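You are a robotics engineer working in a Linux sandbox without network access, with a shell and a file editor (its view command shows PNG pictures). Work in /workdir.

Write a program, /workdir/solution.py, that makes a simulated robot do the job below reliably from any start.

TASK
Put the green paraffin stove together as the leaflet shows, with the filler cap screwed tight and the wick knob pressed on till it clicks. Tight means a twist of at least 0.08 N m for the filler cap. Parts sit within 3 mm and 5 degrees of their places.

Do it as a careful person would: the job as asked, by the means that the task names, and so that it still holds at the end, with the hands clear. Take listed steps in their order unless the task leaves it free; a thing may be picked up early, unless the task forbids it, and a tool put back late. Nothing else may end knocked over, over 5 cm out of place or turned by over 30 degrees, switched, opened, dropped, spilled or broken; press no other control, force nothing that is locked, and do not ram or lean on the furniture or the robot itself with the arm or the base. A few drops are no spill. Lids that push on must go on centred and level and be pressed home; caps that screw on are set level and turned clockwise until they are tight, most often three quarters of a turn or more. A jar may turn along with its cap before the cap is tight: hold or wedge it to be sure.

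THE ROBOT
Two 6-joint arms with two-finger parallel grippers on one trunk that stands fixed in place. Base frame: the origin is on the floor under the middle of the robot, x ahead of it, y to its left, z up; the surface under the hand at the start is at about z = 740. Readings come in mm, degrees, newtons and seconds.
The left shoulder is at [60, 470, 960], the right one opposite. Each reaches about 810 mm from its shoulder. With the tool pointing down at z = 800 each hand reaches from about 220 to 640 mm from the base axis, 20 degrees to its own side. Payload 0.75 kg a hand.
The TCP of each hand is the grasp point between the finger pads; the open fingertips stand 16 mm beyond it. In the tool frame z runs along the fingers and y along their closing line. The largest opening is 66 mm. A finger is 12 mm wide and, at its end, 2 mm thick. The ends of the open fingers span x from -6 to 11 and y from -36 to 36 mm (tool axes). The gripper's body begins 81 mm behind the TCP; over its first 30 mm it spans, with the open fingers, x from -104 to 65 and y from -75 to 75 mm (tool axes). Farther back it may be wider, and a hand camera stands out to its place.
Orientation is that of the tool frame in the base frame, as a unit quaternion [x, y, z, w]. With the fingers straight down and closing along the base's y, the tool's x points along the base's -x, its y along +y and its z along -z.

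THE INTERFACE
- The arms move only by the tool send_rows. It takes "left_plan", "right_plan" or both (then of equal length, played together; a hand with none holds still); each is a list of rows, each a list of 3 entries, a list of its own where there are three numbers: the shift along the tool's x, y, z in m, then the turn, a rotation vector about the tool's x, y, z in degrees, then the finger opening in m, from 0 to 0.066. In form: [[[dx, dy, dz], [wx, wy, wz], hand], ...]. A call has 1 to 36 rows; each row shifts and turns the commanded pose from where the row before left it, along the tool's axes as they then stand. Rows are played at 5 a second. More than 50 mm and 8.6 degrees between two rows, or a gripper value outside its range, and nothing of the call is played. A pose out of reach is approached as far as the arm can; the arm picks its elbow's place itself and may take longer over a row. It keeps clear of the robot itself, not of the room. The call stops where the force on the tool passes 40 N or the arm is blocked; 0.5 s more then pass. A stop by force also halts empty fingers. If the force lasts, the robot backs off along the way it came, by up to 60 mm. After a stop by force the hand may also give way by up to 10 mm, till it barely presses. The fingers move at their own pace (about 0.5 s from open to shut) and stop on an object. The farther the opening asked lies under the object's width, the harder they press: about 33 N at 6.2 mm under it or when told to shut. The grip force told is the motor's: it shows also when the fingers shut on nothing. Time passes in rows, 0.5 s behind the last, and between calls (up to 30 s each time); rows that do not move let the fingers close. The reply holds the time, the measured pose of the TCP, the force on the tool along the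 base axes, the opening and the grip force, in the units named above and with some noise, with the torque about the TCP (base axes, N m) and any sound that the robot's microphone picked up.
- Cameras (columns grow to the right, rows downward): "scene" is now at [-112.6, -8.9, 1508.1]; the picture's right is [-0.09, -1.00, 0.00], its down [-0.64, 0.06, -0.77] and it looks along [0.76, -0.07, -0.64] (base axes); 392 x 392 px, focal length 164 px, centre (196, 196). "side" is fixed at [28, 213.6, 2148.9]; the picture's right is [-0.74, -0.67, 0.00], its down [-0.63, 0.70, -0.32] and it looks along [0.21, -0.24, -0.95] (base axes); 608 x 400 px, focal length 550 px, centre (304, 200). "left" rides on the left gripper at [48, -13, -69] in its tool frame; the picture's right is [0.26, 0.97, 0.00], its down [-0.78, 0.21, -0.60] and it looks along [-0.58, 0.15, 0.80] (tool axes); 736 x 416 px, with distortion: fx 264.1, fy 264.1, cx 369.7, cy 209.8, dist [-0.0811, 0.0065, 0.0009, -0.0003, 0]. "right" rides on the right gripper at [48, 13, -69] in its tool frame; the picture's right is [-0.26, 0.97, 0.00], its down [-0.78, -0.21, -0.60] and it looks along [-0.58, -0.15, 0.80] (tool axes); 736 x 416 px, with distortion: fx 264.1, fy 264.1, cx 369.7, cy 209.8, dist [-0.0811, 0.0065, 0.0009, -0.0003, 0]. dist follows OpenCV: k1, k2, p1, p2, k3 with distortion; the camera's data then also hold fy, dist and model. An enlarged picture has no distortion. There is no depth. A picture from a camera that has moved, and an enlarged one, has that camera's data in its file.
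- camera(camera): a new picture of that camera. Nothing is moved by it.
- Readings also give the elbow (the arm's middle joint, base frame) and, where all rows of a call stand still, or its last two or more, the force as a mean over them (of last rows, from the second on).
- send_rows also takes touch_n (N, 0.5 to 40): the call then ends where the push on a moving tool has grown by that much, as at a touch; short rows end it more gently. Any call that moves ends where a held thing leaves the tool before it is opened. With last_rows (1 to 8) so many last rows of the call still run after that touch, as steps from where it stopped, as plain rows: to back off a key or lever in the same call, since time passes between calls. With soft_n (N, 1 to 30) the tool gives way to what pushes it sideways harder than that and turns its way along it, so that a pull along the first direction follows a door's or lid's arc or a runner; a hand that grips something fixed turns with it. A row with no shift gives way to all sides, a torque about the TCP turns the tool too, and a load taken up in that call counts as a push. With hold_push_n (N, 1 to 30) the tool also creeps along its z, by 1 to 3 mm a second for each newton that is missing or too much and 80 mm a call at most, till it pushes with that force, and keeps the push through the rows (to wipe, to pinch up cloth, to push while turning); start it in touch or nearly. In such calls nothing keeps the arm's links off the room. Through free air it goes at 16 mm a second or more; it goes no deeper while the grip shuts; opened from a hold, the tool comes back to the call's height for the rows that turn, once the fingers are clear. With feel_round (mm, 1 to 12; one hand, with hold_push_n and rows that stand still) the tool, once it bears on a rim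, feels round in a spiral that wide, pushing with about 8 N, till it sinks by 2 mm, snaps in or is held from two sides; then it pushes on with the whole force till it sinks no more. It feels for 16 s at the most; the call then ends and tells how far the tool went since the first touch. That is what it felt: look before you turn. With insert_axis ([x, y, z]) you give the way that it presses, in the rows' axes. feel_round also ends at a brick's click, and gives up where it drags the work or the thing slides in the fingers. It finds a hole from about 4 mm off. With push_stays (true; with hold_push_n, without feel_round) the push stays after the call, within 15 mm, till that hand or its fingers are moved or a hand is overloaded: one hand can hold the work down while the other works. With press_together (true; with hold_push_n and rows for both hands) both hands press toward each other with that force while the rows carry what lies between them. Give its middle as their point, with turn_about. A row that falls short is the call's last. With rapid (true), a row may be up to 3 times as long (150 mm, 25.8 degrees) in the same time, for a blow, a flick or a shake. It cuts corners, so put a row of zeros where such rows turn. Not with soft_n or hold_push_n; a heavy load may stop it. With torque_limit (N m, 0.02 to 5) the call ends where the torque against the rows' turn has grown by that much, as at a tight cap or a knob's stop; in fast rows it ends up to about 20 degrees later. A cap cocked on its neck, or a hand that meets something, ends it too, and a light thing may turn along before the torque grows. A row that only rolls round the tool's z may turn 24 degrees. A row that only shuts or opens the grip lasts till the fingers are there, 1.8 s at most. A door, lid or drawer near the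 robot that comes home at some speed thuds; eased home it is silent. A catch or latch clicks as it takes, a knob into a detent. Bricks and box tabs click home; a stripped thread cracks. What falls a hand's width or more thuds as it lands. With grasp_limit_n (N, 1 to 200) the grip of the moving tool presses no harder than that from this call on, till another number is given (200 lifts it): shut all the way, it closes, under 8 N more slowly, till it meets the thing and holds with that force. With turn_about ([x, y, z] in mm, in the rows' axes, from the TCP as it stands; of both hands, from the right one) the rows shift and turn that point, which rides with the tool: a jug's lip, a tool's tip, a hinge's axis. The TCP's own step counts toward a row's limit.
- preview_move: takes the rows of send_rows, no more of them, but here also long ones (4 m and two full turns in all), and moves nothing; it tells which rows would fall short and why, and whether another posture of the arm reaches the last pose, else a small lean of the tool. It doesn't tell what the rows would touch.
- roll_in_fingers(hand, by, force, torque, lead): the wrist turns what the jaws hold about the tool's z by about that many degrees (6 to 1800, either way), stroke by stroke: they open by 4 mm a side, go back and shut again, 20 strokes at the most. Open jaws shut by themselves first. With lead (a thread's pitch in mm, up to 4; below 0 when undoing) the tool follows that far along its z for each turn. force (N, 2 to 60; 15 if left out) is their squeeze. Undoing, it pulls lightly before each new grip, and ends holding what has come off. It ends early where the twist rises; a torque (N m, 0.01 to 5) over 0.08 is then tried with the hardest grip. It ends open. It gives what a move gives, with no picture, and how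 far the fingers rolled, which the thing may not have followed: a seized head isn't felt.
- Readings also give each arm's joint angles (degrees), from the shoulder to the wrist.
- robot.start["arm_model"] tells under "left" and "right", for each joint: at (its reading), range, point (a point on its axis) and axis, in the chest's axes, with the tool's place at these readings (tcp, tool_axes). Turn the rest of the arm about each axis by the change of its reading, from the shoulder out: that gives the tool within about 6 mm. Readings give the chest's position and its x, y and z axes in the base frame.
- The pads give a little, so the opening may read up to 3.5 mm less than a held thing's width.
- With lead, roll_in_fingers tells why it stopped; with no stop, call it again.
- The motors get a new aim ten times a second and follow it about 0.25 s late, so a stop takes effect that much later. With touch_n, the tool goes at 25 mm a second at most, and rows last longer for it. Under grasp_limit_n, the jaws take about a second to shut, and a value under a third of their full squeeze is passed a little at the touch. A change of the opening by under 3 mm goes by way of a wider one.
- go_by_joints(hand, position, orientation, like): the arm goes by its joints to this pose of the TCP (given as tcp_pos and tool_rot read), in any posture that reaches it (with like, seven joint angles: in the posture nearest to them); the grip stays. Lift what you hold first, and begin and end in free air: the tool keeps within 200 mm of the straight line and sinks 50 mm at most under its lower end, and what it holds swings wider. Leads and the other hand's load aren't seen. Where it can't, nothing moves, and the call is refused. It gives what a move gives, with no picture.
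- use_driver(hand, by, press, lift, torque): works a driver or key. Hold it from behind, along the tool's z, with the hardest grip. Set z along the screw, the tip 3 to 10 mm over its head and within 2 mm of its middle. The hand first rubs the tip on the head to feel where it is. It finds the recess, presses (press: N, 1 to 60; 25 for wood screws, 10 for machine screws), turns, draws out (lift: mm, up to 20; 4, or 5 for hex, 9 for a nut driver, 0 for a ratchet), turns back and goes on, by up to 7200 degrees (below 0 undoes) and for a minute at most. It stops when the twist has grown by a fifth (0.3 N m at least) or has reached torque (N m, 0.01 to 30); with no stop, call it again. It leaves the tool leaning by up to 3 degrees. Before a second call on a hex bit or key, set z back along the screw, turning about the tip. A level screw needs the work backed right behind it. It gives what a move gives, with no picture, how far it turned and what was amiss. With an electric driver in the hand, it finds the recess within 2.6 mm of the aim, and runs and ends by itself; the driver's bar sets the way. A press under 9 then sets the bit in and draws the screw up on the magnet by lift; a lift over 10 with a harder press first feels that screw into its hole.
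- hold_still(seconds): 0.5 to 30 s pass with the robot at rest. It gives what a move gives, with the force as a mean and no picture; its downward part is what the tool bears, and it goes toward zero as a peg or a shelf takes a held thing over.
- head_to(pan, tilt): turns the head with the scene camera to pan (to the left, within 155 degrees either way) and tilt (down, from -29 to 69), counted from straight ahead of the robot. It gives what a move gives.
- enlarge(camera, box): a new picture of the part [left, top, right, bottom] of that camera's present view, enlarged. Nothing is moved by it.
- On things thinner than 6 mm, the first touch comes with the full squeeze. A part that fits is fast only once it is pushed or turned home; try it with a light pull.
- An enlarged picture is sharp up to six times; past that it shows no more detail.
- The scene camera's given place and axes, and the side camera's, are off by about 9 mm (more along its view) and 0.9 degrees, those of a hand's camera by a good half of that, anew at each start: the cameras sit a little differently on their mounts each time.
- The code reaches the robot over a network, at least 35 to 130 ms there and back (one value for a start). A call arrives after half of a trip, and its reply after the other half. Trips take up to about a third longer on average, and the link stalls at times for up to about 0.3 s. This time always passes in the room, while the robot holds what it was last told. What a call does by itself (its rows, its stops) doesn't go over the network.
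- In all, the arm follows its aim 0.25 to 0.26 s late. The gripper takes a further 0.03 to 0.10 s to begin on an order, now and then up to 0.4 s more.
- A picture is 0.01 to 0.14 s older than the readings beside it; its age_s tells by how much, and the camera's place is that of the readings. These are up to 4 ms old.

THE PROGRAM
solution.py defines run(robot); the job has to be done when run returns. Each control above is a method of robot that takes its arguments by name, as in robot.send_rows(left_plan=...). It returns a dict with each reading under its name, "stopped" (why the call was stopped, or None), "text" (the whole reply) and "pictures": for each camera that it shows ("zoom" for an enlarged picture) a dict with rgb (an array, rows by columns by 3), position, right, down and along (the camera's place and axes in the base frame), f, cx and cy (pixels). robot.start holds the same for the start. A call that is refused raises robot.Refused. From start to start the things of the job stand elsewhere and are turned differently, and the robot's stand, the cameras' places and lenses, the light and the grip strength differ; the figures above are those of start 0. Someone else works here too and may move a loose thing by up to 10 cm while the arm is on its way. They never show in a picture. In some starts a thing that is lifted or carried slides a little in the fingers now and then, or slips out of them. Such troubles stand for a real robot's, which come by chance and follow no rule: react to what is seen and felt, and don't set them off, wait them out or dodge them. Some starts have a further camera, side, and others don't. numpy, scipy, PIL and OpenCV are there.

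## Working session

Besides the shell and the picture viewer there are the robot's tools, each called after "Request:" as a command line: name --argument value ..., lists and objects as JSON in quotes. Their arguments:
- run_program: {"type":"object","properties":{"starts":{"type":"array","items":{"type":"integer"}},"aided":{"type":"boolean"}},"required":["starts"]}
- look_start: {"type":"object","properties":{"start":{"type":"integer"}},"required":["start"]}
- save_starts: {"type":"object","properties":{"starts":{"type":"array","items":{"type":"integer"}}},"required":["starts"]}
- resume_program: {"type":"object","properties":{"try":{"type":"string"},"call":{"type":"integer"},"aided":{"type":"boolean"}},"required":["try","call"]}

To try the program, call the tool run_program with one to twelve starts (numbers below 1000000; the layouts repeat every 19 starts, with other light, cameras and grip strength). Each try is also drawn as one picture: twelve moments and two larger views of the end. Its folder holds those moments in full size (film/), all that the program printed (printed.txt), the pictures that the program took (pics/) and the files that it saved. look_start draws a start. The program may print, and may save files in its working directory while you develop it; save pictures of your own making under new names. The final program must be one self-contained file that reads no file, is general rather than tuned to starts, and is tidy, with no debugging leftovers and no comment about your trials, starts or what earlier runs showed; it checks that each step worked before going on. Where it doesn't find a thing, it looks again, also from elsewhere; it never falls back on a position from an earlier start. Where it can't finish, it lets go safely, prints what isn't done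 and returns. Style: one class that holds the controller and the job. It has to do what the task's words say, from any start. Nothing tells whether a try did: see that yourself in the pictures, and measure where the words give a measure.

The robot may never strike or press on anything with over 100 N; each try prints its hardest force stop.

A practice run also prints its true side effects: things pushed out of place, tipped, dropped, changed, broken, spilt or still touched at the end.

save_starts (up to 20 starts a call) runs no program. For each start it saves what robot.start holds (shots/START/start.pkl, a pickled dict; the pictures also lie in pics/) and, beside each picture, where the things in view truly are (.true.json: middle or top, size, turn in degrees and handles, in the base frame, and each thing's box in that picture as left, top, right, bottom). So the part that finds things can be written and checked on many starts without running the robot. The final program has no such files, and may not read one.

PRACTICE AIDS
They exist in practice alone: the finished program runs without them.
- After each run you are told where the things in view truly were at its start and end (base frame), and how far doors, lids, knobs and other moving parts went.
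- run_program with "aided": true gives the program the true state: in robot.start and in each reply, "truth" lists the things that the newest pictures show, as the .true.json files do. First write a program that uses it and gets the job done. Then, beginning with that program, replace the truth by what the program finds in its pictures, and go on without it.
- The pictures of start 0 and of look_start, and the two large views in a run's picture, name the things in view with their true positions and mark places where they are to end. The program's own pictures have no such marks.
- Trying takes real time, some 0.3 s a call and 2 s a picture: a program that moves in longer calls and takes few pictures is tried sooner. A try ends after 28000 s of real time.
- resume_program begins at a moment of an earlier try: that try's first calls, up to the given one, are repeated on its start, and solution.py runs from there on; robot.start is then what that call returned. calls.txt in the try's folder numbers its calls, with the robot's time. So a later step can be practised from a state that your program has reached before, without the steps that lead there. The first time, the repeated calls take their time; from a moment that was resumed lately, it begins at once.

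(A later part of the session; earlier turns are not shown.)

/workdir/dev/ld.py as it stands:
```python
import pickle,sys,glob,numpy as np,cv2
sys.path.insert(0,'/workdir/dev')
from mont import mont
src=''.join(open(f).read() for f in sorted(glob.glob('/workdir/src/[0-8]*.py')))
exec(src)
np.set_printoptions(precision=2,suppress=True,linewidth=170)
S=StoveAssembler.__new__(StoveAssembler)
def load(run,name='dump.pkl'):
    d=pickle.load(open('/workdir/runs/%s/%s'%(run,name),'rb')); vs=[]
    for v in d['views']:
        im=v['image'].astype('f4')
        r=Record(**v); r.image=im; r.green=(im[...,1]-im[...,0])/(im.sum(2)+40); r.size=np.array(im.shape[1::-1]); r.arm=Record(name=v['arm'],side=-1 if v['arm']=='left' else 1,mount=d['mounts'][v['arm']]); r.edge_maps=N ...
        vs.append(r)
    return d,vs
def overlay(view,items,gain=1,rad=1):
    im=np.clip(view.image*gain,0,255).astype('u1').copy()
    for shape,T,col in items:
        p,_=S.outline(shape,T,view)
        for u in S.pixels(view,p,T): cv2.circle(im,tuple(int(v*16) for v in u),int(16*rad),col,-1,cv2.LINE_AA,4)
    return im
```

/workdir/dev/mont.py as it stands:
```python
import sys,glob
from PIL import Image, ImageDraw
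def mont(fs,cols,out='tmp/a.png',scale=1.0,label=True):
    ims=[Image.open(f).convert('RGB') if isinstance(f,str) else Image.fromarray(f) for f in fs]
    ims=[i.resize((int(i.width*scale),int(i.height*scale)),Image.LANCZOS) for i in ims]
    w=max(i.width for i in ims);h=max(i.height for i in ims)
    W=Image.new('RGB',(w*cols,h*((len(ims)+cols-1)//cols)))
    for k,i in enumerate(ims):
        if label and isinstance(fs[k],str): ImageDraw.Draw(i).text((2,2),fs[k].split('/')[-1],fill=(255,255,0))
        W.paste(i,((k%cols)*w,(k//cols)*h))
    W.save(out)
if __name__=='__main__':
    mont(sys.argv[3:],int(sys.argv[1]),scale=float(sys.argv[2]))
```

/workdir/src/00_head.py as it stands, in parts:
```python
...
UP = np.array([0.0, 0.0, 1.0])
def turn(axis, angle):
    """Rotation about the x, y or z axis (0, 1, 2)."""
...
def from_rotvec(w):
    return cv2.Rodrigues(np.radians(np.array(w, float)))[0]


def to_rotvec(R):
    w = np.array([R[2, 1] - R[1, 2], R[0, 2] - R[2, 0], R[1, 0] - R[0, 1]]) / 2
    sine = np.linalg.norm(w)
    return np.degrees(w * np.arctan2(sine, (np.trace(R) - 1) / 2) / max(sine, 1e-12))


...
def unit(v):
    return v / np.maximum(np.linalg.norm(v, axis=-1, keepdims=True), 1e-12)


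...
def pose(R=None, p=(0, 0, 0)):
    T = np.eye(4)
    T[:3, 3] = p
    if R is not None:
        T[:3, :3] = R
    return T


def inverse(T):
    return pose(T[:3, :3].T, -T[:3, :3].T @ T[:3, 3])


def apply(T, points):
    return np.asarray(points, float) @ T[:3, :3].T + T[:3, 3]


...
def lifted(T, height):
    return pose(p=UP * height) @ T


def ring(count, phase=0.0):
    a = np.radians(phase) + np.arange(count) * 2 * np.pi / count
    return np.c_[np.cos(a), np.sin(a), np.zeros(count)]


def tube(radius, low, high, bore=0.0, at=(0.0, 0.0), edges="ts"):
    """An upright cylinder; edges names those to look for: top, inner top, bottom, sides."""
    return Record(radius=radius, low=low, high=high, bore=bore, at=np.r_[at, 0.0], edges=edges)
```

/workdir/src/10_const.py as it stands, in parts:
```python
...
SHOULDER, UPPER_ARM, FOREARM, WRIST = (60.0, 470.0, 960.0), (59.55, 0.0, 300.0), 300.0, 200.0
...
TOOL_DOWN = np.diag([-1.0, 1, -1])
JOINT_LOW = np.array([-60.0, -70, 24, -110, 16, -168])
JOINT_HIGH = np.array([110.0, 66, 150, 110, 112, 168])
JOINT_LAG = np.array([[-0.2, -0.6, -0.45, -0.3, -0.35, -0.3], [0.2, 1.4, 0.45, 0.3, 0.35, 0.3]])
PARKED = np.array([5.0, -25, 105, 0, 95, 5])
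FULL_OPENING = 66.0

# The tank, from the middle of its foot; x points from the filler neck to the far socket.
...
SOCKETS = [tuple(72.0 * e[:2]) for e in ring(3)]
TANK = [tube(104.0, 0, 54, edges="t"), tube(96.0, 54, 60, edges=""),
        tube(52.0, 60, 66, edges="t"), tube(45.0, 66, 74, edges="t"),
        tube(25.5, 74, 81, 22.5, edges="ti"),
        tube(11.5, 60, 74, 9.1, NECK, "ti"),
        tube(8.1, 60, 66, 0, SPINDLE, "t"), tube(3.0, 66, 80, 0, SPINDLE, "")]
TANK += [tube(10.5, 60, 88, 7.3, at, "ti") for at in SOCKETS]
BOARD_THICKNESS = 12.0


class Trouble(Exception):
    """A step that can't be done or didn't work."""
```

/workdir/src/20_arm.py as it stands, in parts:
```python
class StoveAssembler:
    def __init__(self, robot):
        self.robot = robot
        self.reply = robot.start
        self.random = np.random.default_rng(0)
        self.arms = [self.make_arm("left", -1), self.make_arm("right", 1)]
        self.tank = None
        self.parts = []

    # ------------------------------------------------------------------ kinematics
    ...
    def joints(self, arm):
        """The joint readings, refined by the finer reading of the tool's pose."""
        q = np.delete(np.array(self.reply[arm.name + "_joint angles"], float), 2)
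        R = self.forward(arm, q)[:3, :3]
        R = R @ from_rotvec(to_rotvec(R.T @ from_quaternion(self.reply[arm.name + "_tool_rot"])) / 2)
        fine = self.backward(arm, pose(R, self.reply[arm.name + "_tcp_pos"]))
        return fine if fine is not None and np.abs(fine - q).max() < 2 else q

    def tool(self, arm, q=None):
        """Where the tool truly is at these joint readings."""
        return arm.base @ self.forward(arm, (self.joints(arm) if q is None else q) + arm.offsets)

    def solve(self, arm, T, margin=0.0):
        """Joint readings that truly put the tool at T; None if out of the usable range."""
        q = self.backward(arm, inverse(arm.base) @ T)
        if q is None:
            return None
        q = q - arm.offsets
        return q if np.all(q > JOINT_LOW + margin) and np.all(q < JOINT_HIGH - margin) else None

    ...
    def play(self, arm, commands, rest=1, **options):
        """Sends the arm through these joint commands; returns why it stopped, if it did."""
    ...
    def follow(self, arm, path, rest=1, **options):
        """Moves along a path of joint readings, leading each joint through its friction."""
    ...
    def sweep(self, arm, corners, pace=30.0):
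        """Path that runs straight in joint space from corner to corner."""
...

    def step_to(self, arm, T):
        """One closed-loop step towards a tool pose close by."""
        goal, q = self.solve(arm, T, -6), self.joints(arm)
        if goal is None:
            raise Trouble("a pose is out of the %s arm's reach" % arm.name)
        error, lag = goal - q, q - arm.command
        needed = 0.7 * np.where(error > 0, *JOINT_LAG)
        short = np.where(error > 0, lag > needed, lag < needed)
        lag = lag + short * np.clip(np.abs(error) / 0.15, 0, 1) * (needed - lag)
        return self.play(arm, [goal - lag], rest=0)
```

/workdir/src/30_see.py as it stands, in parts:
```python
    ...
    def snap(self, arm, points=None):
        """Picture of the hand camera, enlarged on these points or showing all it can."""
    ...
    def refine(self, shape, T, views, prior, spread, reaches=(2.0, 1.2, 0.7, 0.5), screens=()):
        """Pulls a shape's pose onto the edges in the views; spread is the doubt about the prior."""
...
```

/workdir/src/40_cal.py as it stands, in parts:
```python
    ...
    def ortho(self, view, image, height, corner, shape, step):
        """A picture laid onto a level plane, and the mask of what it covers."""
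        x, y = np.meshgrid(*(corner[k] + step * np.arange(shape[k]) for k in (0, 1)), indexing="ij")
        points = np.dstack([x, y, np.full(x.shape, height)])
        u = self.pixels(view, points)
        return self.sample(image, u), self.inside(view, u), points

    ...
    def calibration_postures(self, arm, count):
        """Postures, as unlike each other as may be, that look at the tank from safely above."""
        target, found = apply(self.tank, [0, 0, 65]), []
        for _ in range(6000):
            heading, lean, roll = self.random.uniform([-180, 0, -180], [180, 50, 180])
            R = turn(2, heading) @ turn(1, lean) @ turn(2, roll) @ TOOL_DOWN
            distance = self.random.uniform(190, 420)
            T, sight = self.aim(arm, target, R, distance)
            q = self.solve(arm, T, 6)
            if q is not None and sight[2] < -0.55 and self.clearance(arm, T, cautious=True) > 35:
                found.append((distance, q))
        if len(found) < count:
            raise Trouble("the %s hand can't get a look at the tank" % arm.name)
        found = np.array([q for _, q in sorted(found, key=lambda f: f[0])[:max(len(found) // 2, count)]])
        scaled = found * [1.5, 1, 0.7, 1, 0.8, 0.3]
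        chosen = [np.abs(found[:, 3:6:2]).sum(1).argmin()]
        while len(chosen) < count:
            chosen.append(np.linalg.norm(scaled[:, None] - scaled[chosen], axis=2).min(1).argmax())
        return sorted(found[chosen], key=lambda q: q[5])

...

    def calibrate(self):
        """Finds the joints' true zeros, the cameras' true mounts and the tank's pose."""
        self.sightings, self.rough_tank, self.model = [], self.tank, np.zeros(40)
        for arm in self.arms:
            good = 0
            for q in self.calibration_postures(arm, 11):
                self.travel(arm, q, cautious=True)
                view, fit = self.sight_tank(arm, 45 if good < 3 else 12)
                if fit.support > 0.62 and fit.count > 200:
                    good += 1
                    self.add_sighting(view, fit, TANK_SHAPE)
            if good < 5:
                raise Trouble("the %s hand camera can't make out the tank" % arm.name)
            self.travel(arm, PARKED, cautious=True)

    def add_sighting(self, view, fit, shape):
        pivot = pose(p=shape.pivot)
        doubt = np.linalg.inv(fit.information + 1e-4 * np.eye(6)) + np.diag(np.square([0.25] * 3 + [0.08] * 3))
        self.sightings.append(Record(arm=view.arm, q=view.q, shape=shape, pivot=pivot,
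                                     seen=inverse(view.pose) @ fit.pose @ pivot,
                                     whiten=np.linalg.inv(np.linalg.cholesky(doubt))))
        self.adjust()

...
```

View /workdir/tmp/a.png

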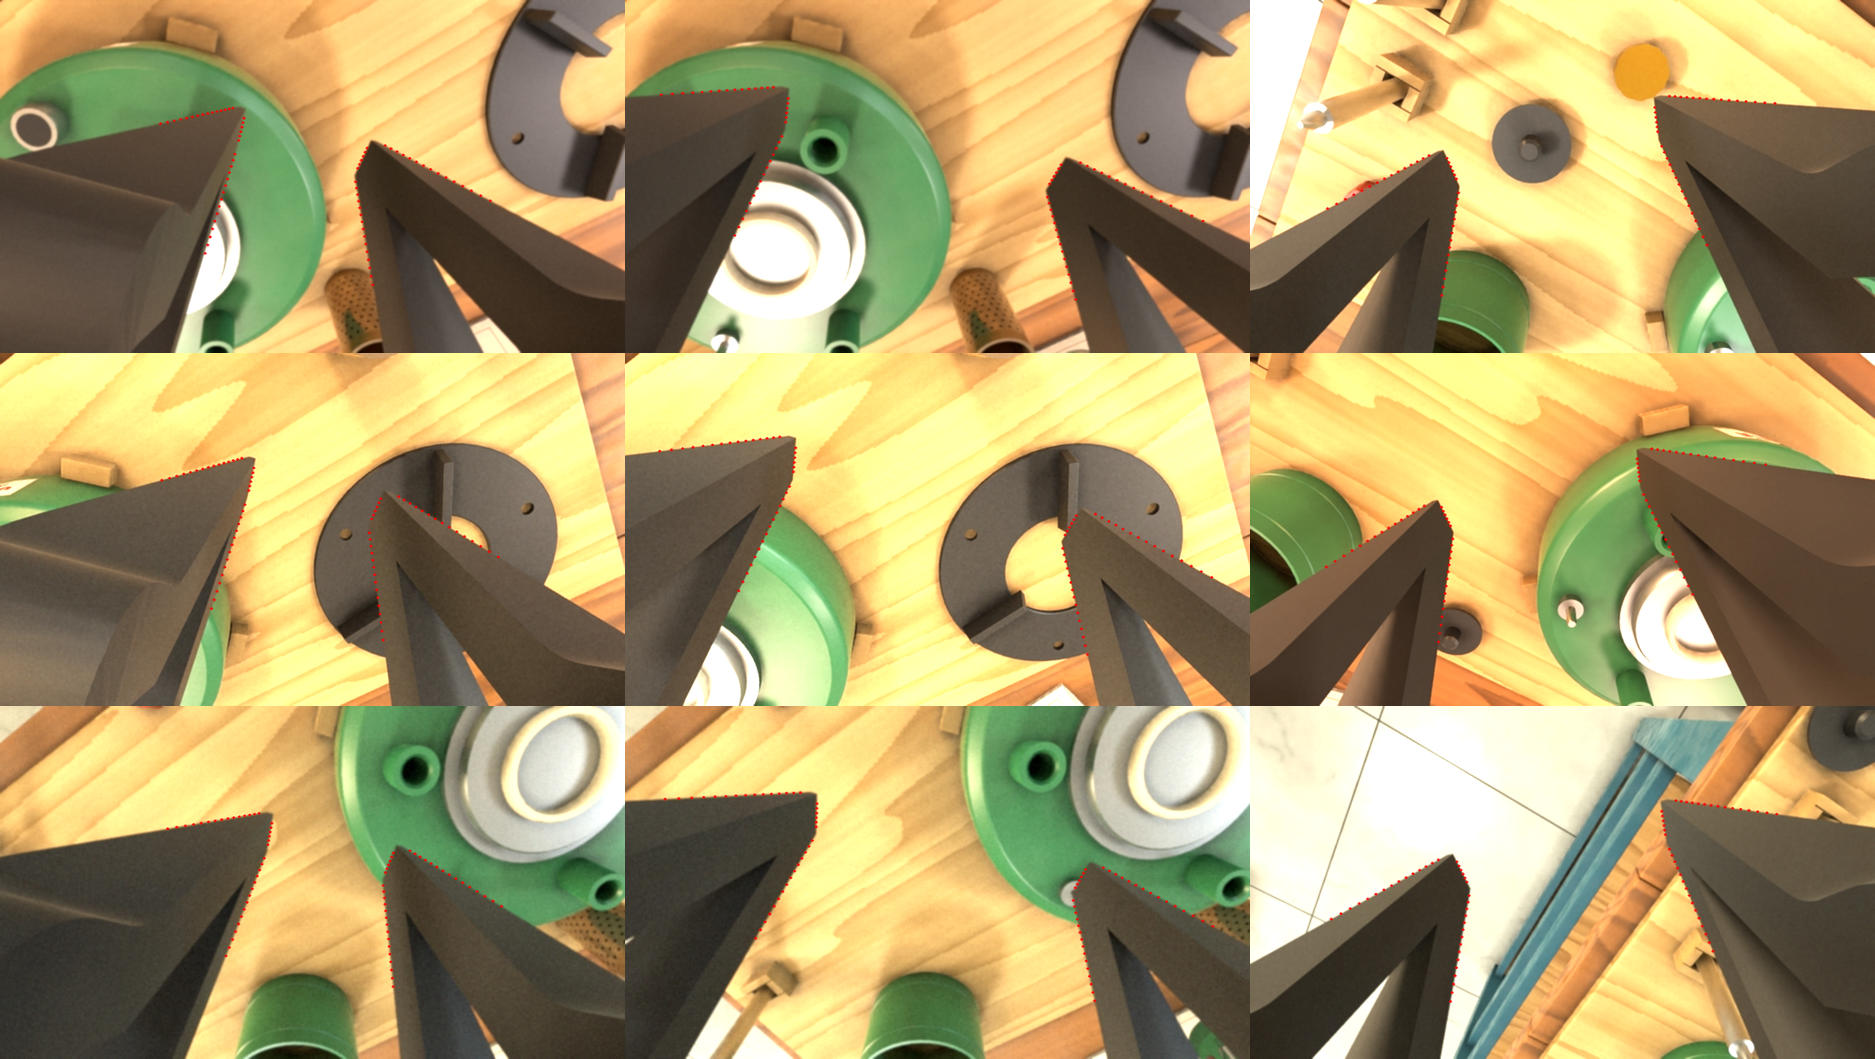

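```bash
cd /workdir; python3 - <<'E'
import json,glob,collections
names=collections.Counter()
for s in range(19):
    T={}
    for f in glob.glob('shots/%d/**/*.true.json'%s,recursive=True):
        d=json.load(open(f)); d=d if isinstance(d,list) else d.get('things',d)
        for t in d: T[t['name']]=t
    names.update(T.keys())
    tk=T['stove tank']['centre']; l=T.get('stove leaflet')
    print(s,tk,l and ([round(a-b) for a,b in zip(l['centre'],tk)],l['size'],l['yaw'],l.get('tilt')))
print(names); print(T['stove tank'],T['pot support'])
E
cat > dev/m3.py <<'E'
exec(open('dev/ld.py').read())
rows=pickle.load(open('tmp/m1.pkl','rb')); ims=[]
for s in(3,9):
    d,vs=load('009_start%d'%s); p=rows[s,'pot support']; v=[v for v in vs if v.tag[0]=='pot support'][1]
    for z in(p[2],p[2]+20.4):
        im,_,P=S.ortho(v,v.image,d['tank'][2,3]+z,p[:2]-100,(800,800),.25)
        im=np.clip(im*2.2,0,255).astype('u1').copy()
        for r in(40,50,60,72,80,88): cv2.circle(im,(400,400),r*4,(255,255,0),1)
        ims.append(im)
mont(ims,2,scale=.9)
E
python3 dev/m3.py
```

```text
0 [425.0, -30.0, 796.0] None
1 [425.0, 20.0, 796.0] None
2 [475.0, 170.0, 796.0] None
3 [425.0, 70.0, 796.0] None
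4 [425.0, 120.0, 796.0] ([317, 31, 77], [420.0, 193.0, 265.0], -92.0, 0)
5 [425.0, 120.0, 796.0] None
6 [425.0, 20.0, 796.0] None
7 [525.0, 170.0, 796.0] None
8 [425.0, 120.0, 796.0] None
9 [475.0, 270.0, 796.0] None
10 [525.0, 20.0, 796.0] None
11 [425.0, -30.0, 796.0] ([341, -53, 77], [420.0, 193.0, 265.0], -90.0, 0)
12 [475.0, 20.0, 796.0] None
13 [475.0, 170.0, 796.0] None
14 [425.0, 120.0, 796.0] None
15 [475.0, 120.0, 796.0] None
16 [475.0, 120.0, 796.0] None
17 [425.0, 120.0, 796.0] None
18 [475.0, -30.0, 796.0] None
Counter({'narrow burner sleeve': 19, 'wide burner sleeve': 19, 'flame spreader': 19, 'heat shield': 19, 'stove post': 19, 'pot support': 19, 'filler cap': 19, 'wick knob': 19, 'stove tank': 19, 'stove work board': 19, 'stove leaflet': 2})
{'name': 'stove tank', 'centre': [475.0, -30.0, 796.0], 'size': [210.0, 210.0, 88.0], 'yaw': -90.0, 'tilt': 0, 'foot_top_z': [752.0, 840.0], 'box': [249, 114, 376, 256]} {'name': 'pot support', 'centre': [552.0, 272.0, 763.0], 'size': [176.0, 173.0, 23.0], 'yaw': 139.0, 'tilt': 0, 'foot_top_z': [752.0, 775.0], 'box': [413, 214, 476, 281]}
```

View /workdir/tmp/a.png

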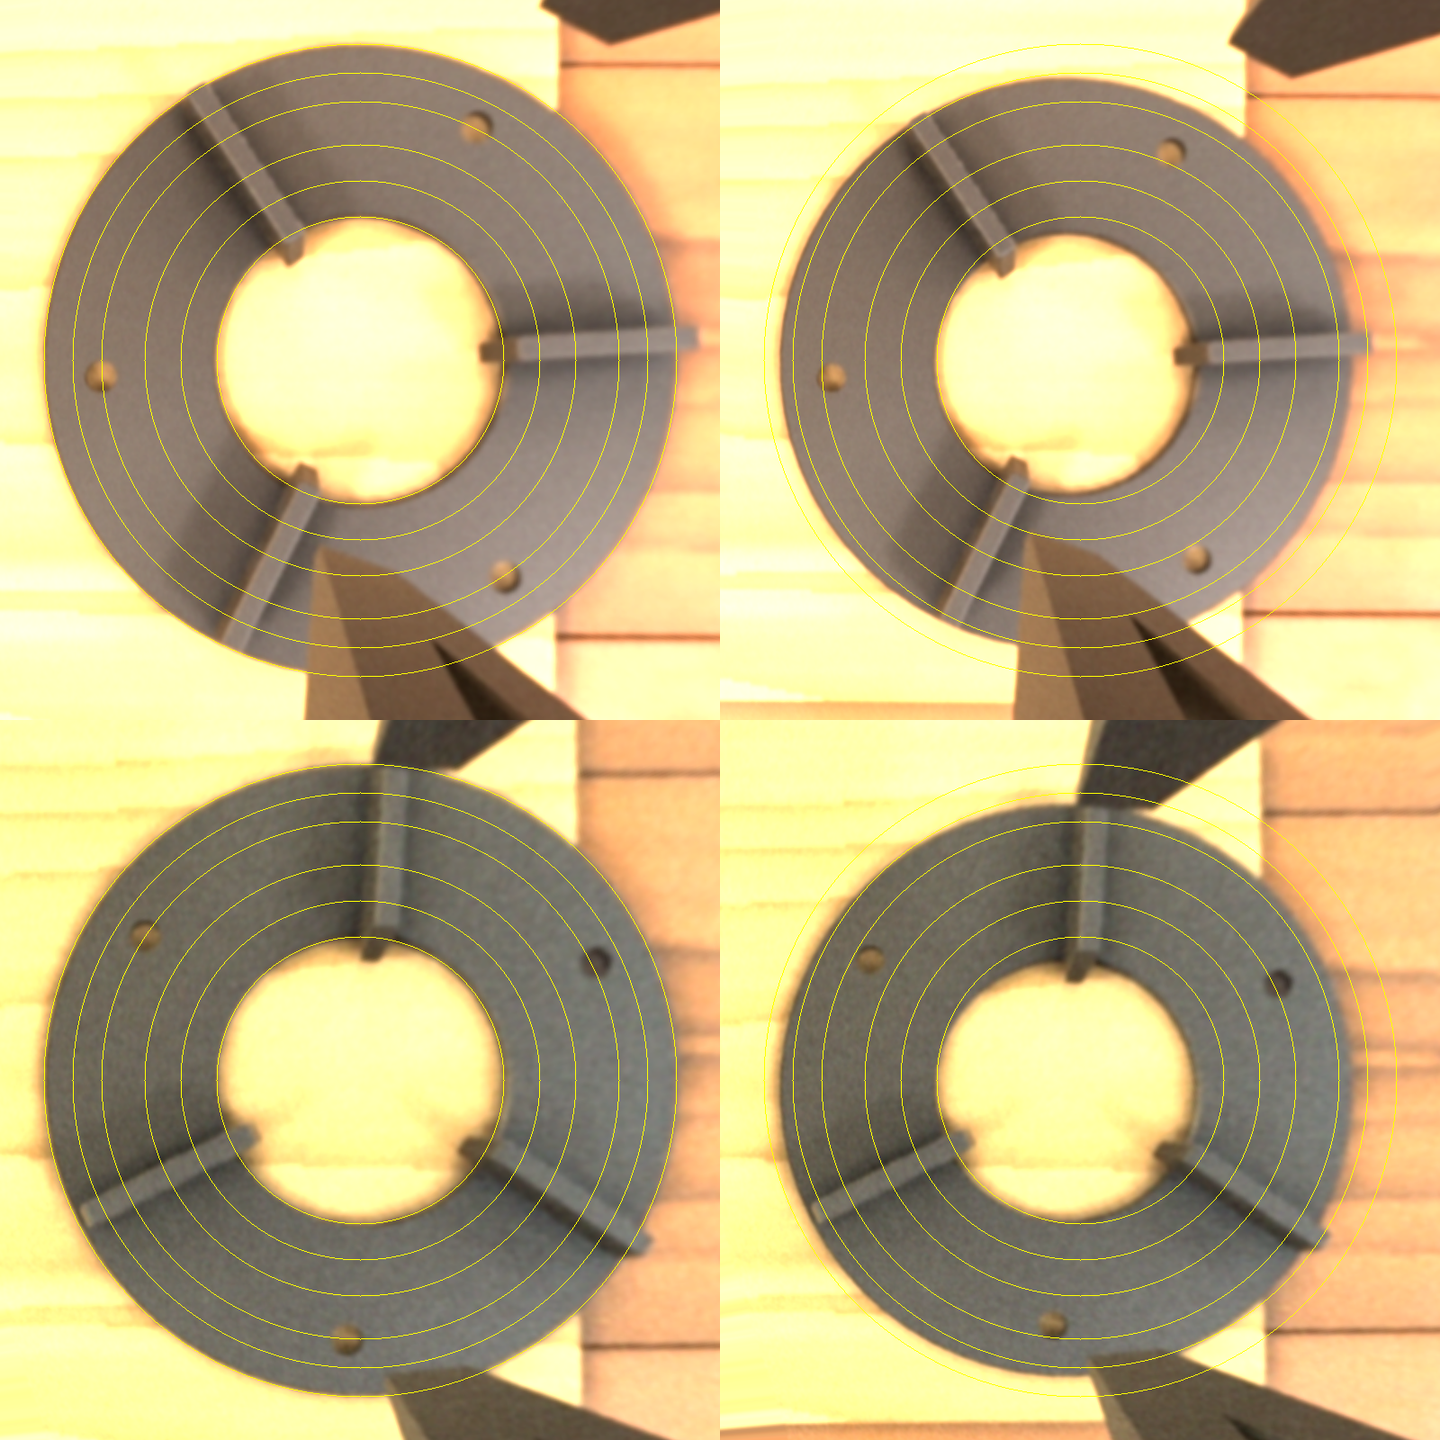

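View /workdir/runs/009_start9/film.png

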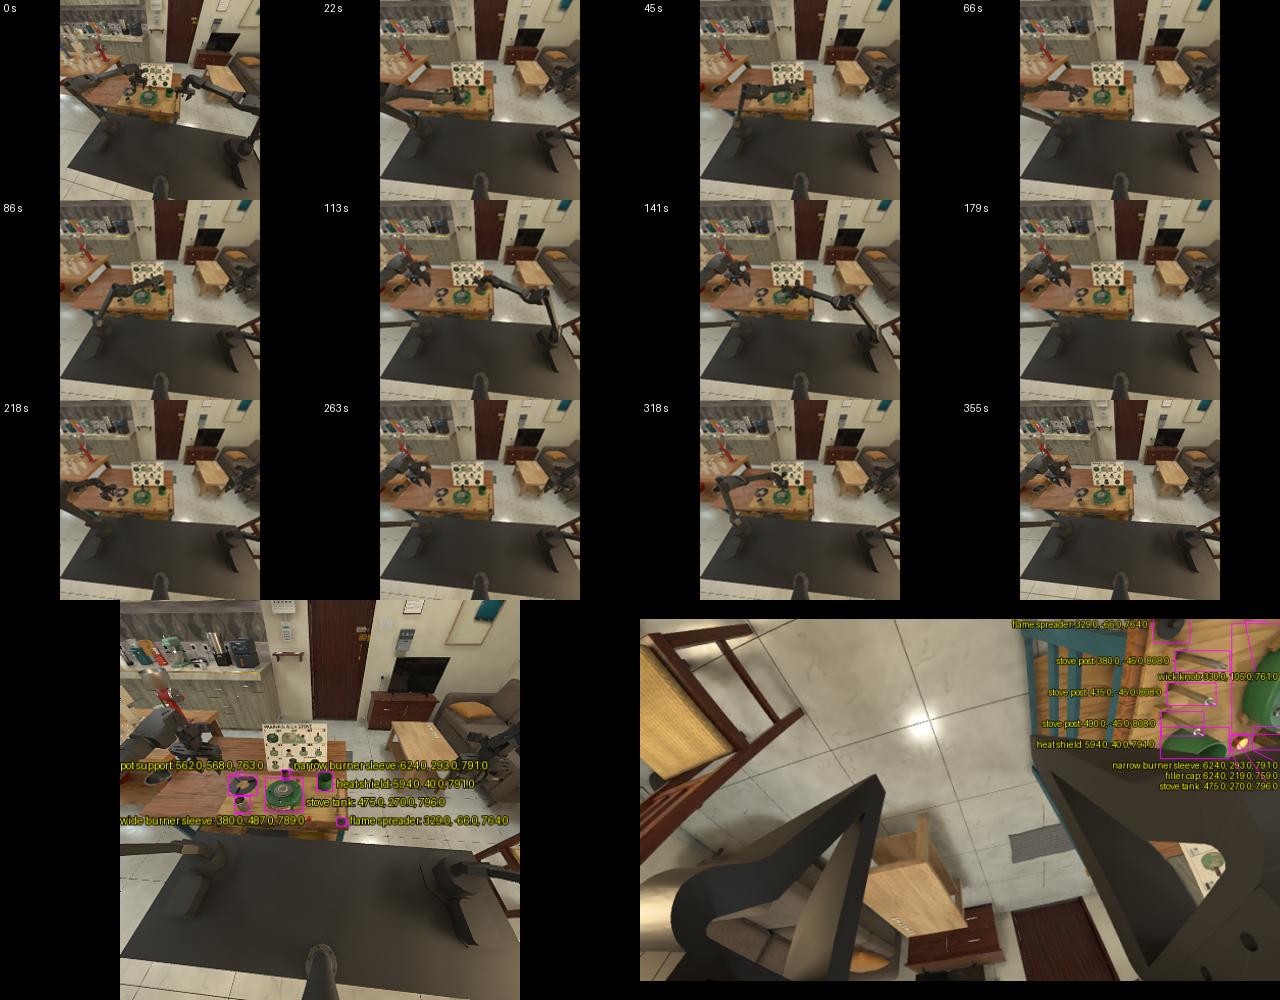

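```bash
cd /workdir; cat > src/15_shapes.py <<'E'


def solid(tubes, pivot, lines=()):
    return Record(tubes=tubes, pivot=UP * pivot, lines=[np.array(line, float) for line in lines])


TANK_SHAPE = solid(TANK, 70)
FINS = [turn(2, angle) for angle in (60, 180, 300)]

# The kinds of parts, from the middle of their undersides.  rim: radius and height of the circle
# to find them by.  holds: where the fingertips go.  width: what lies between the fingers.
# seat: height in the tank's frame.  entry: height over the seat where the part meets its guide.
CAP = Record(name="filler cap", shape=solid([tube(14.9, 0, 15, edges="tsb")], 10), rim=(14.9, 15),
             holds=[(0, 0, 7)], width=29.6, gap=16, seat=62, entry=12, leans=(0, 45))
KNOB = Record(name="wick knob", shape=solid([tube(11.8, 0, 19, edges="tsb")], 12), rim=(11.8, 19),
              holds=[(0, 0, 10)], width=23.6, gap=16, seat=66, entry=14, leans=(0, 45))
NARROW = Record(name="narrow sleeve", shape=solid([tube(21.05, 0, 78, 18.7, edges="tisb")], 60),
                rim=(21.05, 78), holds=[(0, 0, 66)], width=42, gap=16, seat=74, entry=7, leans=(0, 45))
WIDE = Record(name="wide sleeve", shape=solid([tube(29.8, 0, 74, 27.7, edges="tisb")], 60),
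              rim=(29.8, 74), holds=[(0, 0, 63)], width=59.6, gap=6.4, seat=74, entry=7, leans=(0, 45))
SPREADER = Record(name="flame spreader", rim=(24.5, 11), holds=[(0, 0, 18)], width=14.1, gap=16,
                  shape=solid([tube(17, 0, 8, edges=""), tube(24.5, 8, 11, edges="t"),
                               tube(7.05, 11, 23), tube(4.9, 23, 25, edges="t")], 15),
                  seat=144, entry=8, leans=(0, 45))
SHIELD = Record(name="heat shield", shape=solid([tube(48.2, 0, 78, 46.5, edges="tisb")], 65),
                rim=(48.2, 78), holds=[(0, 47.2, 69), (0, -47.2, 69)], width=2.2, gap=16,
                seat=66, entry=8, leans=(0, 45))
POST = Record(name="post", rim=(6, 100), holds=[(0, 0, 88)], width=12, gap=16, seat=60, entry=28,
              shape=solid([tube(6, 0, 100), tube(3.55, 100, 105.5, edges="s"),
                           tube(1.1, 105.5, 113, edges="t")], 88), leans=(0, 50))
SUPPORT = Record(name="pot support", rim=(88, 2.6), holds=[(40, 0, 12), (-40, 0, 12)], width=6, gap=16,
                 shape=solid([tube(88, 0, 2.6, 39.2, edges="ti")]
                             + [tube(4.3, 0, 2.6, at=at, edges="t") for at in SOCKETS]
                             + [tube(2.9, 2.6, 22.7, at=r * R[:2, 0], edges="")
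                                for R in FINS for r in range(36, 81, 4)], 10,
                             [(R @ [35, y, 23], R @ [80, y, 23]) for R in FINS for y in (-3, 3)]),
                 seat=160, entry=13, leans=(0, 45))
HOLDERS = [(-95.0, -315.0), (-40.0, -315.0), (15.0, -315.0)]

# The hand, in the tool's axes.  A finger is a wedge, given as half spaces (normal, offset)
# from its inner face; PAD is the point of the fingertips that bears on a part.
FINGERTIP, PAD = 16.7, np.array([3.0, 0.0, 14.5])
FINGER_FACES = np.array([[0, 0, 1, 17.2], [0, -1, -0.1, -1.3], [0, 1, 0.43, 9.9], [0, 1, 0, 25.0],
                         [1, 0, 0.2, 12.3], [-1, 0, 0.36, 8.1], [0, 0, -1, 72.0]])


def finger_point(across, outward, back, side=1, opening=0.0):
    """A point on a finger, this far back from its tip; across and outward run from 0 to 1."""
    x = (1 - across) * (-1.5 - 0.36 * back) + across * (8.37 + 0.2 * back)
    y = (1 - outward) * 0.1 * back + outward * min(2.13 + 0.43 * back, 24)
    return np.array([x, side * (opening / 2 + y), FINGERTIP - back])


def finger_shape(opening):
    """The edges of the fingers that their own camera sees."""
    ends = [((0.15, 0, 0), (0.85, 0, 0)), ((0, 0, 1), (0, 0, 26)), ((1, 1, 1), (1, 1, 26))]
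    return solid([], FINGERTIP, [[finger_point(*end, side, opening) for end in line]
                                 for line in ends for side in (-1, 1)])


def block(x, y, z, step=1000.0):
    """Points on the faces of a box."""
    axes = [np.linspace(a, b, int((b - a) / step) + 2) for a, b in (x, y, z)]
    grid = np.stack(np.meshgrid(*axes), -1).reshape(-1, 3)
    return grid[np.any((grid == grid.min(0)) | (grid == grid.max(0)), axis=1)]


FINGER_POINTS = np.array([finger_point(across, outward, back, side) for side in (-1, 1)
                          for back in (0, 5, 10, 16, 23, 31, 40, 50, 62, 75)
                          for across in np.linspace(0, 1, 3 + back // 22) for outward in (0, 1)])
BODY_POINTS = np.concatenate([block((-22, 22), (-76, 76), (-102, -70), 17),
                              block((22, 63), (-26, 26), (-96, -68), 15),
                              block((-112, -40), (-26, 26), (-135, -90), 19),
                              block((-38, 34), (-32, 32), (-225, -102), 28)])
E
cat > src/50_plan.py <<'E'

    # ---------------------------------------------------------------- keeping clear

    def obstacles(self, without=None):
        """All that stands on the board, as columns: x, y, radius, bore and top of each."""
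        things = [(TANK_SHAPE, self.tank)] + [(part.kind.shape, part.pose) for part in self.parts
                                              if part.pose is not None and part is not without]
        things.append((solid([tube(19, 0, 22, at=at) for at in HOLDERS] + [tube(120, 0, 20)], 0), self.tank))
        columns = []
        for shape, T in things:
            slant = np.hypot(T[0, 2], T[1, 2])
            for t in shape.tubes:
                count = int(slant * (t.high - t.low) / 8)
                for height in np.linspace(t.high, t.low, count + 1):
                    x, y, z = apply(T, t.at + UP * height)
                    columns.append((x, y, t.radius, t.bore * (count == 0), z + slant * t.radius))
        return np.array(columns)

    def unknown_ground(self):
        """Stands in for the obstacles until all of them have been found."""
        return np.r_[self.obstacles(), [[*self.tank[:2, 3], 520, 0, self.tank[2, 3] + 115]]]

    def room(self, points, columns):
        """The least distance from these points to the columns or to the leaflet."""
        r = np.hypot(points[:, :1] - columns[:, 0], points[:, 1:2] - columns[:, 1])
        beside = np.maximum(r - columns[:, 2], np.where(columns[:, 3] > 0, columns[:, 3] - r, -99))
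        above = points[:, 2:] - columns[:, 4]
        distance = np.where((beside > 0) & (above > 0), np.hypot(beside, above), np.maximum(beside, above))
        x, y, z = apply(inverse(self.tank), points).T
        return min(distance.min(), np.max([215 + 0.33 * z - x, np.abs(y) - 290, z - 265], axis=0).min())

    @staticmethod
    def finger_points(opening):
        return FINGER_POINTS + np.outer(np.repeat([-1, 1], len(FINGER_POINTS) // 2), [0, opening / 2, 0])

    @staticmethod
    def hull(kind):
        """Points around a part, in its own frame."""
        return np.concatenate([t.at + t.radius * ring(int(3 + t.radius / 2.5)) + UP * z
                               for t in kind.shape.tubes[:4] for z in (t.low, t.high)])

    def clearance(self, arm, T, columns):
        """Room around the hand, and around what it holds, at this tool pose."""
        points = [self.finger_points(arm.opening if arm.held is None else arm.held.kind.width), BODY_POINTS]
        if arm.held is not None:
            points.append(apply(arm.grip, self.hull(arm.held.kind)))
        points = apply(T, np.concatenate(points))
        return min(self.room(points, columns), points[:, 2].min() - self.tank[2, 3])

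    def raised(self, arm, q, height):
        """Path that lifts the tool without turning it, drawing in where the reach ends."""
        T, path = self.tool(arm, q), []
        inward = unit((arm.shoulder - T[:3, 3] + WRIST * T[:3, 2]) * [1, 1, 0])
        for rise in np.linspace(0, height, int(height / 16) + 2)[1:] if height > 1 else []:
            for _ in range(25):
                q = self.solve(arm, lifted(T, rise), -5)
                if q is not None:
                    path.append(q)
                    break
                T = pose(p=3 * inward) @ T
        return path

    def travel(self, arm, goal, columns=None):
        """Goes to a posture through free air, over whatever stands in the way."""
        self.make_way(arm)
        columns = self.obstacles(arm.held) if columns is None else columns
        ends = [self.joints(arm), goal]
        tools = [self.tool(arm, q) for q in ends]
        tight = [self.clearance(arm, T, columns) for T in tools]
        heights = [T[2, 3] for T in tools]
        best = (-np.inf, None)
        for level in min(heights) + np.array([0, 25, 50, 80, 110, 140, 175, 210, 250, 300]):
            up, down = ([q] + self.raised(arm, q, level - h) for q, h in zip(ends, heights))
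            across = self.sweep(arm, [up[-1], down[-1]], 30 if arm.held is None else 22)
            spare = np.inf
            for q in up[2::2] + across + down[2::2]:
                T = self.tool(arm, q)
                moved = [np.linalg.norm((T - E)[:2, 3]) + 60 * np.abs(T - E)[:3, :3].max() for E in tools]
                wanted = min([TRAVEL_ROOM] + [c - 2 + 0.3 * d for c, d in zip(tight, moved)])
                spare = min(spare, self.clearance(arm, T, columns) - wanted)
            if spare > best[0]:
                best = (spare, up[1:] + up[-1:] + across + down[::-1])
            if spare >= 0:
                break
        if best[0] < -TRAVEL_ROOM / 2:
            raise Trouble("there is no free way for the %s hand" % arm.name)
        stopped = self.follow(arm, best[1], rest=1)
        if stopped:
            raise Trouble("the %s arm was stopped (%s)" % (arm.name, stopped))

    def make_way(self, arm):
        """Parks the other arm before this one moves."""
        other = self.arms[arm is self.arms[0]]
        if self.active is other:
            self.travel(other, PARKED, self.obstacles(other.held) if self.surveyed else self.unknown_ground())
        self.active = arm

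    # ------------------------------------------------------------- choosing a grasp

    @staticmethod
    def grasp(hold, heading, lean):
        """Tool pose in a part's frame, leaning towards the heading, the camera on its low side."""
        return pose(turn(2, heading)) @ pose(turn(1, -lean) @ TOOL_DOWN, hold) @ pose(p=-PAD)

    @staticmethod
    def headings(kind, hold):
        if kind is SUPPORT:
            return np.array([60, 180, 300]) + (0 if hold[0] > 0 else 180)
        return np.arange(0, 360, 12)

    def strain(self, arm, kind, T, rise, columns):
        """How awkward a tool pose is to work at, and to leave straight upward; inf if impossible."""
        postures = [self.solve(arm, T)]
        if postures[0] is None:
            return np.inf
        postures.append(self.solve(arm, lifted(T, rise), -3))
        if postures[1] is None:
            return np.inf
        body = apply(T, BODY_POINTS)
        fingers = apply(T, self.finger_points(kind.width + min(kind.gap, NARROW_GAP)))
        room = min(self.room(fingers, columns), self.room(body, columns) - 4, body[:, 2].min() - self.tank[2, 3] - 4)
        if room < 2:
            return np.inf
        q = np.array(postures)
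        slack = np.minimum(q - JOINT_LOW, JOINT_HIGH - q).min()
        return 60 / min(room, 20) + 1.2 * max(8 - slack, 0) + abs(q[0, 3]) / 12 + abs(q[0, 5]) / 60

    def options(self, part, place, rise):
        """For each arm, hold and lean, the best heading to handle the part at this place."""
        kind, columns, found = part.kind, self.obstacles(part), {}
        for arm in self.arms:
            for hold in kind.holds:
                for lean in range(kind.leans[0], kind.leans[1] + 1, 5):
                    cost, heading = min((self.strain(arm, kind, place @ self.grasp(hold, h, lean), rise, columns), h)
                                        for h in self.headings(kind, hold))
                    if cost < np.inf:
                        found[arm.name, hold, lean] = Record(arm=arm, hold=hold, lean=lean, heading=heading,
                                                             cost=cost + lean / 10 + (lean / 30) ** 4)
        return found

    @staticmethod
    def pair(picks, puts):
        """The cheapest way to pick up and put down with one grasp, and what it costs."""
        costs = {key: pick.cost + puts[key].cost for key, pick in picks.items() if key in puts}
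        key = min(costs, key=costs.get, default=None)
        return (np.inf, None) if key is None else (costs[key], picks[key])

    def free_spots(self, part):
        """Places on the board, between the two arms, where a part may stand for a while."""
        columns, spots = self.obstacles(part), []
        outline = self.hull(part.kind) * [1, 1, 0]
        inset = min(part.kind.rim[0], 45) + 8
        for x in np.arange(BOARD[0][0] + inset, BOARD[0][1] - inset, 12):
            for y in np.arange(BOARD[1][0] + inset, BOARD[1][1] - inset, 12):
                place = self.tank @ pose(p=(x, y, 0))
                far = max(np.linalg.norm((place[:3, 3] - arm.shoulder)[:2]) for arm in self.arms)
                room = self.room(apply(place, outline), columns) if far < 760 else 0
                if room > 10:
                    spots.append((far - 2.5 * min(room, 40), place))
        chosen = []
        for _, place in sorted(spots, key=lambda spot: spot[0]):
            if len(chosen) < 5 and all(np.linalg.norm((place - other)[:2, 3]) > 45 for other in chosen):
                chosen.append(place)
        return chosen

    def plan(self, part, seat):
        """The grasp for the next move of a part, and the spot to relay it by, if it needs one."""
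        picks = self.options(part, part.pose, self.way_out(part, part.pose))
        puts = self.options(part, seat, self.way_out(part, seat))
        if part.kind is CAP:
            least = min((put.lean for put in puts.values()), default=0)
            puts = {key: put for key, put in puts.items() if put.lean == least}
        best, spot = self.pair(picks, puts), None
        if best[0] > RELAY_COST + 12:
            for place in self.free_spots(part):
                there = self.options(part, place, 25)
                first, second = self.pair(picks, there), self.pair(there, puts)
                cost = max(first[0], second[0]) + RELAY_COST * (1 + part.relays)
                if cost < best[0]:
                    best, spot = (cost, first[1]), place
        if best[1] is None:
            raise Trouble("no arm can take the %s to its place" % part.kind.name)
        return best[1], spot

    def way_out(self, part, place):
        """How far a part at this place must rise straight up to be free of what is around it."""
        columns = self.obstacles(part)
        off_axis = np.hypot(*(columns[:, :2] - place[:2, 3]).T)
        near = (off_axis < part.kind.rim[0] + 4) | (off_axis < columns[:, 2] + part.kind.rim[0] + 2) & (columns[:, 3] == 0)
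        return np.r_[columns[near, 4] - place[2, 3], 0].max() + 14
E
python3 - <<'E'
import re
p='/workdir/src/10_const.py'; s=open(p).read()
s=s.replace('BOARD_THICKNESS = 12.0\n','BOARD, BOARD_THICKNESS = ((-150.0, 190.0), (-360.0, 360.0)), 12.0\n')
s=s.replace('FULL_OPENING = 66.0\n','FULL_OPENING, NARROW_GAP = 66.0, 7.0\nTRAVEL_ROOM, RELAY_COST = 26.0, 18.0\n')
open(p,'w').write(s)
p='/workdir/src/20_arm.py'; s=open(p).read()
s=s[:s.index('    def step_to')]+'''    def reach(self, arm, T):
        goal = self.solve(arm, T, -6)
        if goal is None:
            raise Trouble("a pose is out of the %s arm's reach" % arm.name)
        return goal

    def lag_towards(self, arm, T):
        """How far the joints will trail their commands on the way to a pose close by."""
        q = self.joints(arm)
        error, lag = self.reach(arm, T) - q, q - arm.command
        needed = 0.7 * np.where(error > 0, *JOINT_LAG)
        short = np.where(error > 0, lag > needed, lag < needed)
        return lag + short * np.clip(np.abs(error) / 0.15, 0, 1) * (needed - lag)

    def step_to(self, arm, T, pace=4.0, lag=None):
        """One step to a pose close by; without a given lag, it also makes up for the last one."""
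        lag = self.lag_towards(arm, T) if lag is None else lag
        start, goal = self.joints(arm), self.reach(arm, T)
        if np.abs(arm.command + lag - goal).max() < np.abs(start - goal).max():
            start = arm.command + lag
        count = int(np.linalg.norm((T - self.tool(arm, start))[:3, 3]) / pace) + 1
        stopped = self.play(arm, [start + (goal - start) * (k + 1) / count - lag for k in range(count)], rest=0)
        if stopped:
            raise Trouble("the %s arm was stopped (%s)" % (arm.name, stopped))

    def settle(self, arm, T, point=PAD, within=0.35):
        """Brings a point of the tool exactly to where it is at T."""
        for _ in range(7):
            miss = apply(T, point) - apply(self.tool(arm), point)
            if np.hypot(*miss[:2]) < within and abs(miss[2]) < 2 * within:
                break
            self.step_to(arm, T)

    def glide(self, arm, T, stride=9.0):
        """Goes straight to T in short steps, each correcting the one before."""
        A = self.tool(arm)
        w, shift = to_rotvec(T[:3, :3] @ A[:3, :3].T), T[:3, 3] - A[:3, 3]
        count = int(max(np.linalg.norm(shift), 2 * np.linalg.norm(w)) / stride) + 1
        for s in np.arange(1, count + 1) / count:
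            self.step_to(arm, pose(from_rotvec(w * s) @ A[:3, :3], A[:3, 3] + shift * s))
'''
s=s.replace('''        self.parts = []
''','''        self.active, self.surveyed = None, False
        self.parts = [Record(kind=kind, pose=None, seated=False, relays=0) for kind in
                      (CAP, KNOB, NARROW, WIDE, SPREADER, SHIELD, POST, POST, POST, SUPPORT)]
''')
open(p,'w').write(s)
p='/workdir/src/40_cal.py'; s=open(p).read()
s=s.replace("target, found = apply(self.tank, [0, 0, 65]), []","target, columns, found = apply(self.tank, [0, 0, 65]), self.unknown_ground(), []")
s=s.replace("self.clearance(arm, T, cautious=True) > 35","self.clearance(arm, T, columns) > 35")
s=s.replace("self.travel(arm, q, cautious=True)","self.travel(arm, q, self.unknown_ground())")
s=s.replace('''                    self.add_sighting(view, fit, TANK_SHAPE)
''','''                    self.add_sighting(view, fit, TANK_SHAPE)
                    if good in (5, 7):
                        self.sight_fingers(arm)
''')
s=s.replace('''            self.travel(arm, PARKED, cautious=True)
''','')
s=s.replace('''    def calibrate(self):''','''    def sight_fingers(self, arm):
        """Ties the camera to the fingers, by their edges in its picture."""
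        view = self.snap(arm, apply(self.tool(arm), block((-12, 16), (-48, 48), (-15, 20))))
        shape = finger_shape(view.opening)
        fit = self.refine(shape, view.tool, [view], view.tool, [2.5, 2.5, 2, 0.7, 0.7, 2.5],
                          (4, 3, 2, 1.2, 0.7, 0.4, 0.3))
        if fit.support > 0.6:
            self.add_sighting(view, fit, shape)

    def calibrate(self):''')
open(p,'w').write(s)
E
```

```text
(no output)
```

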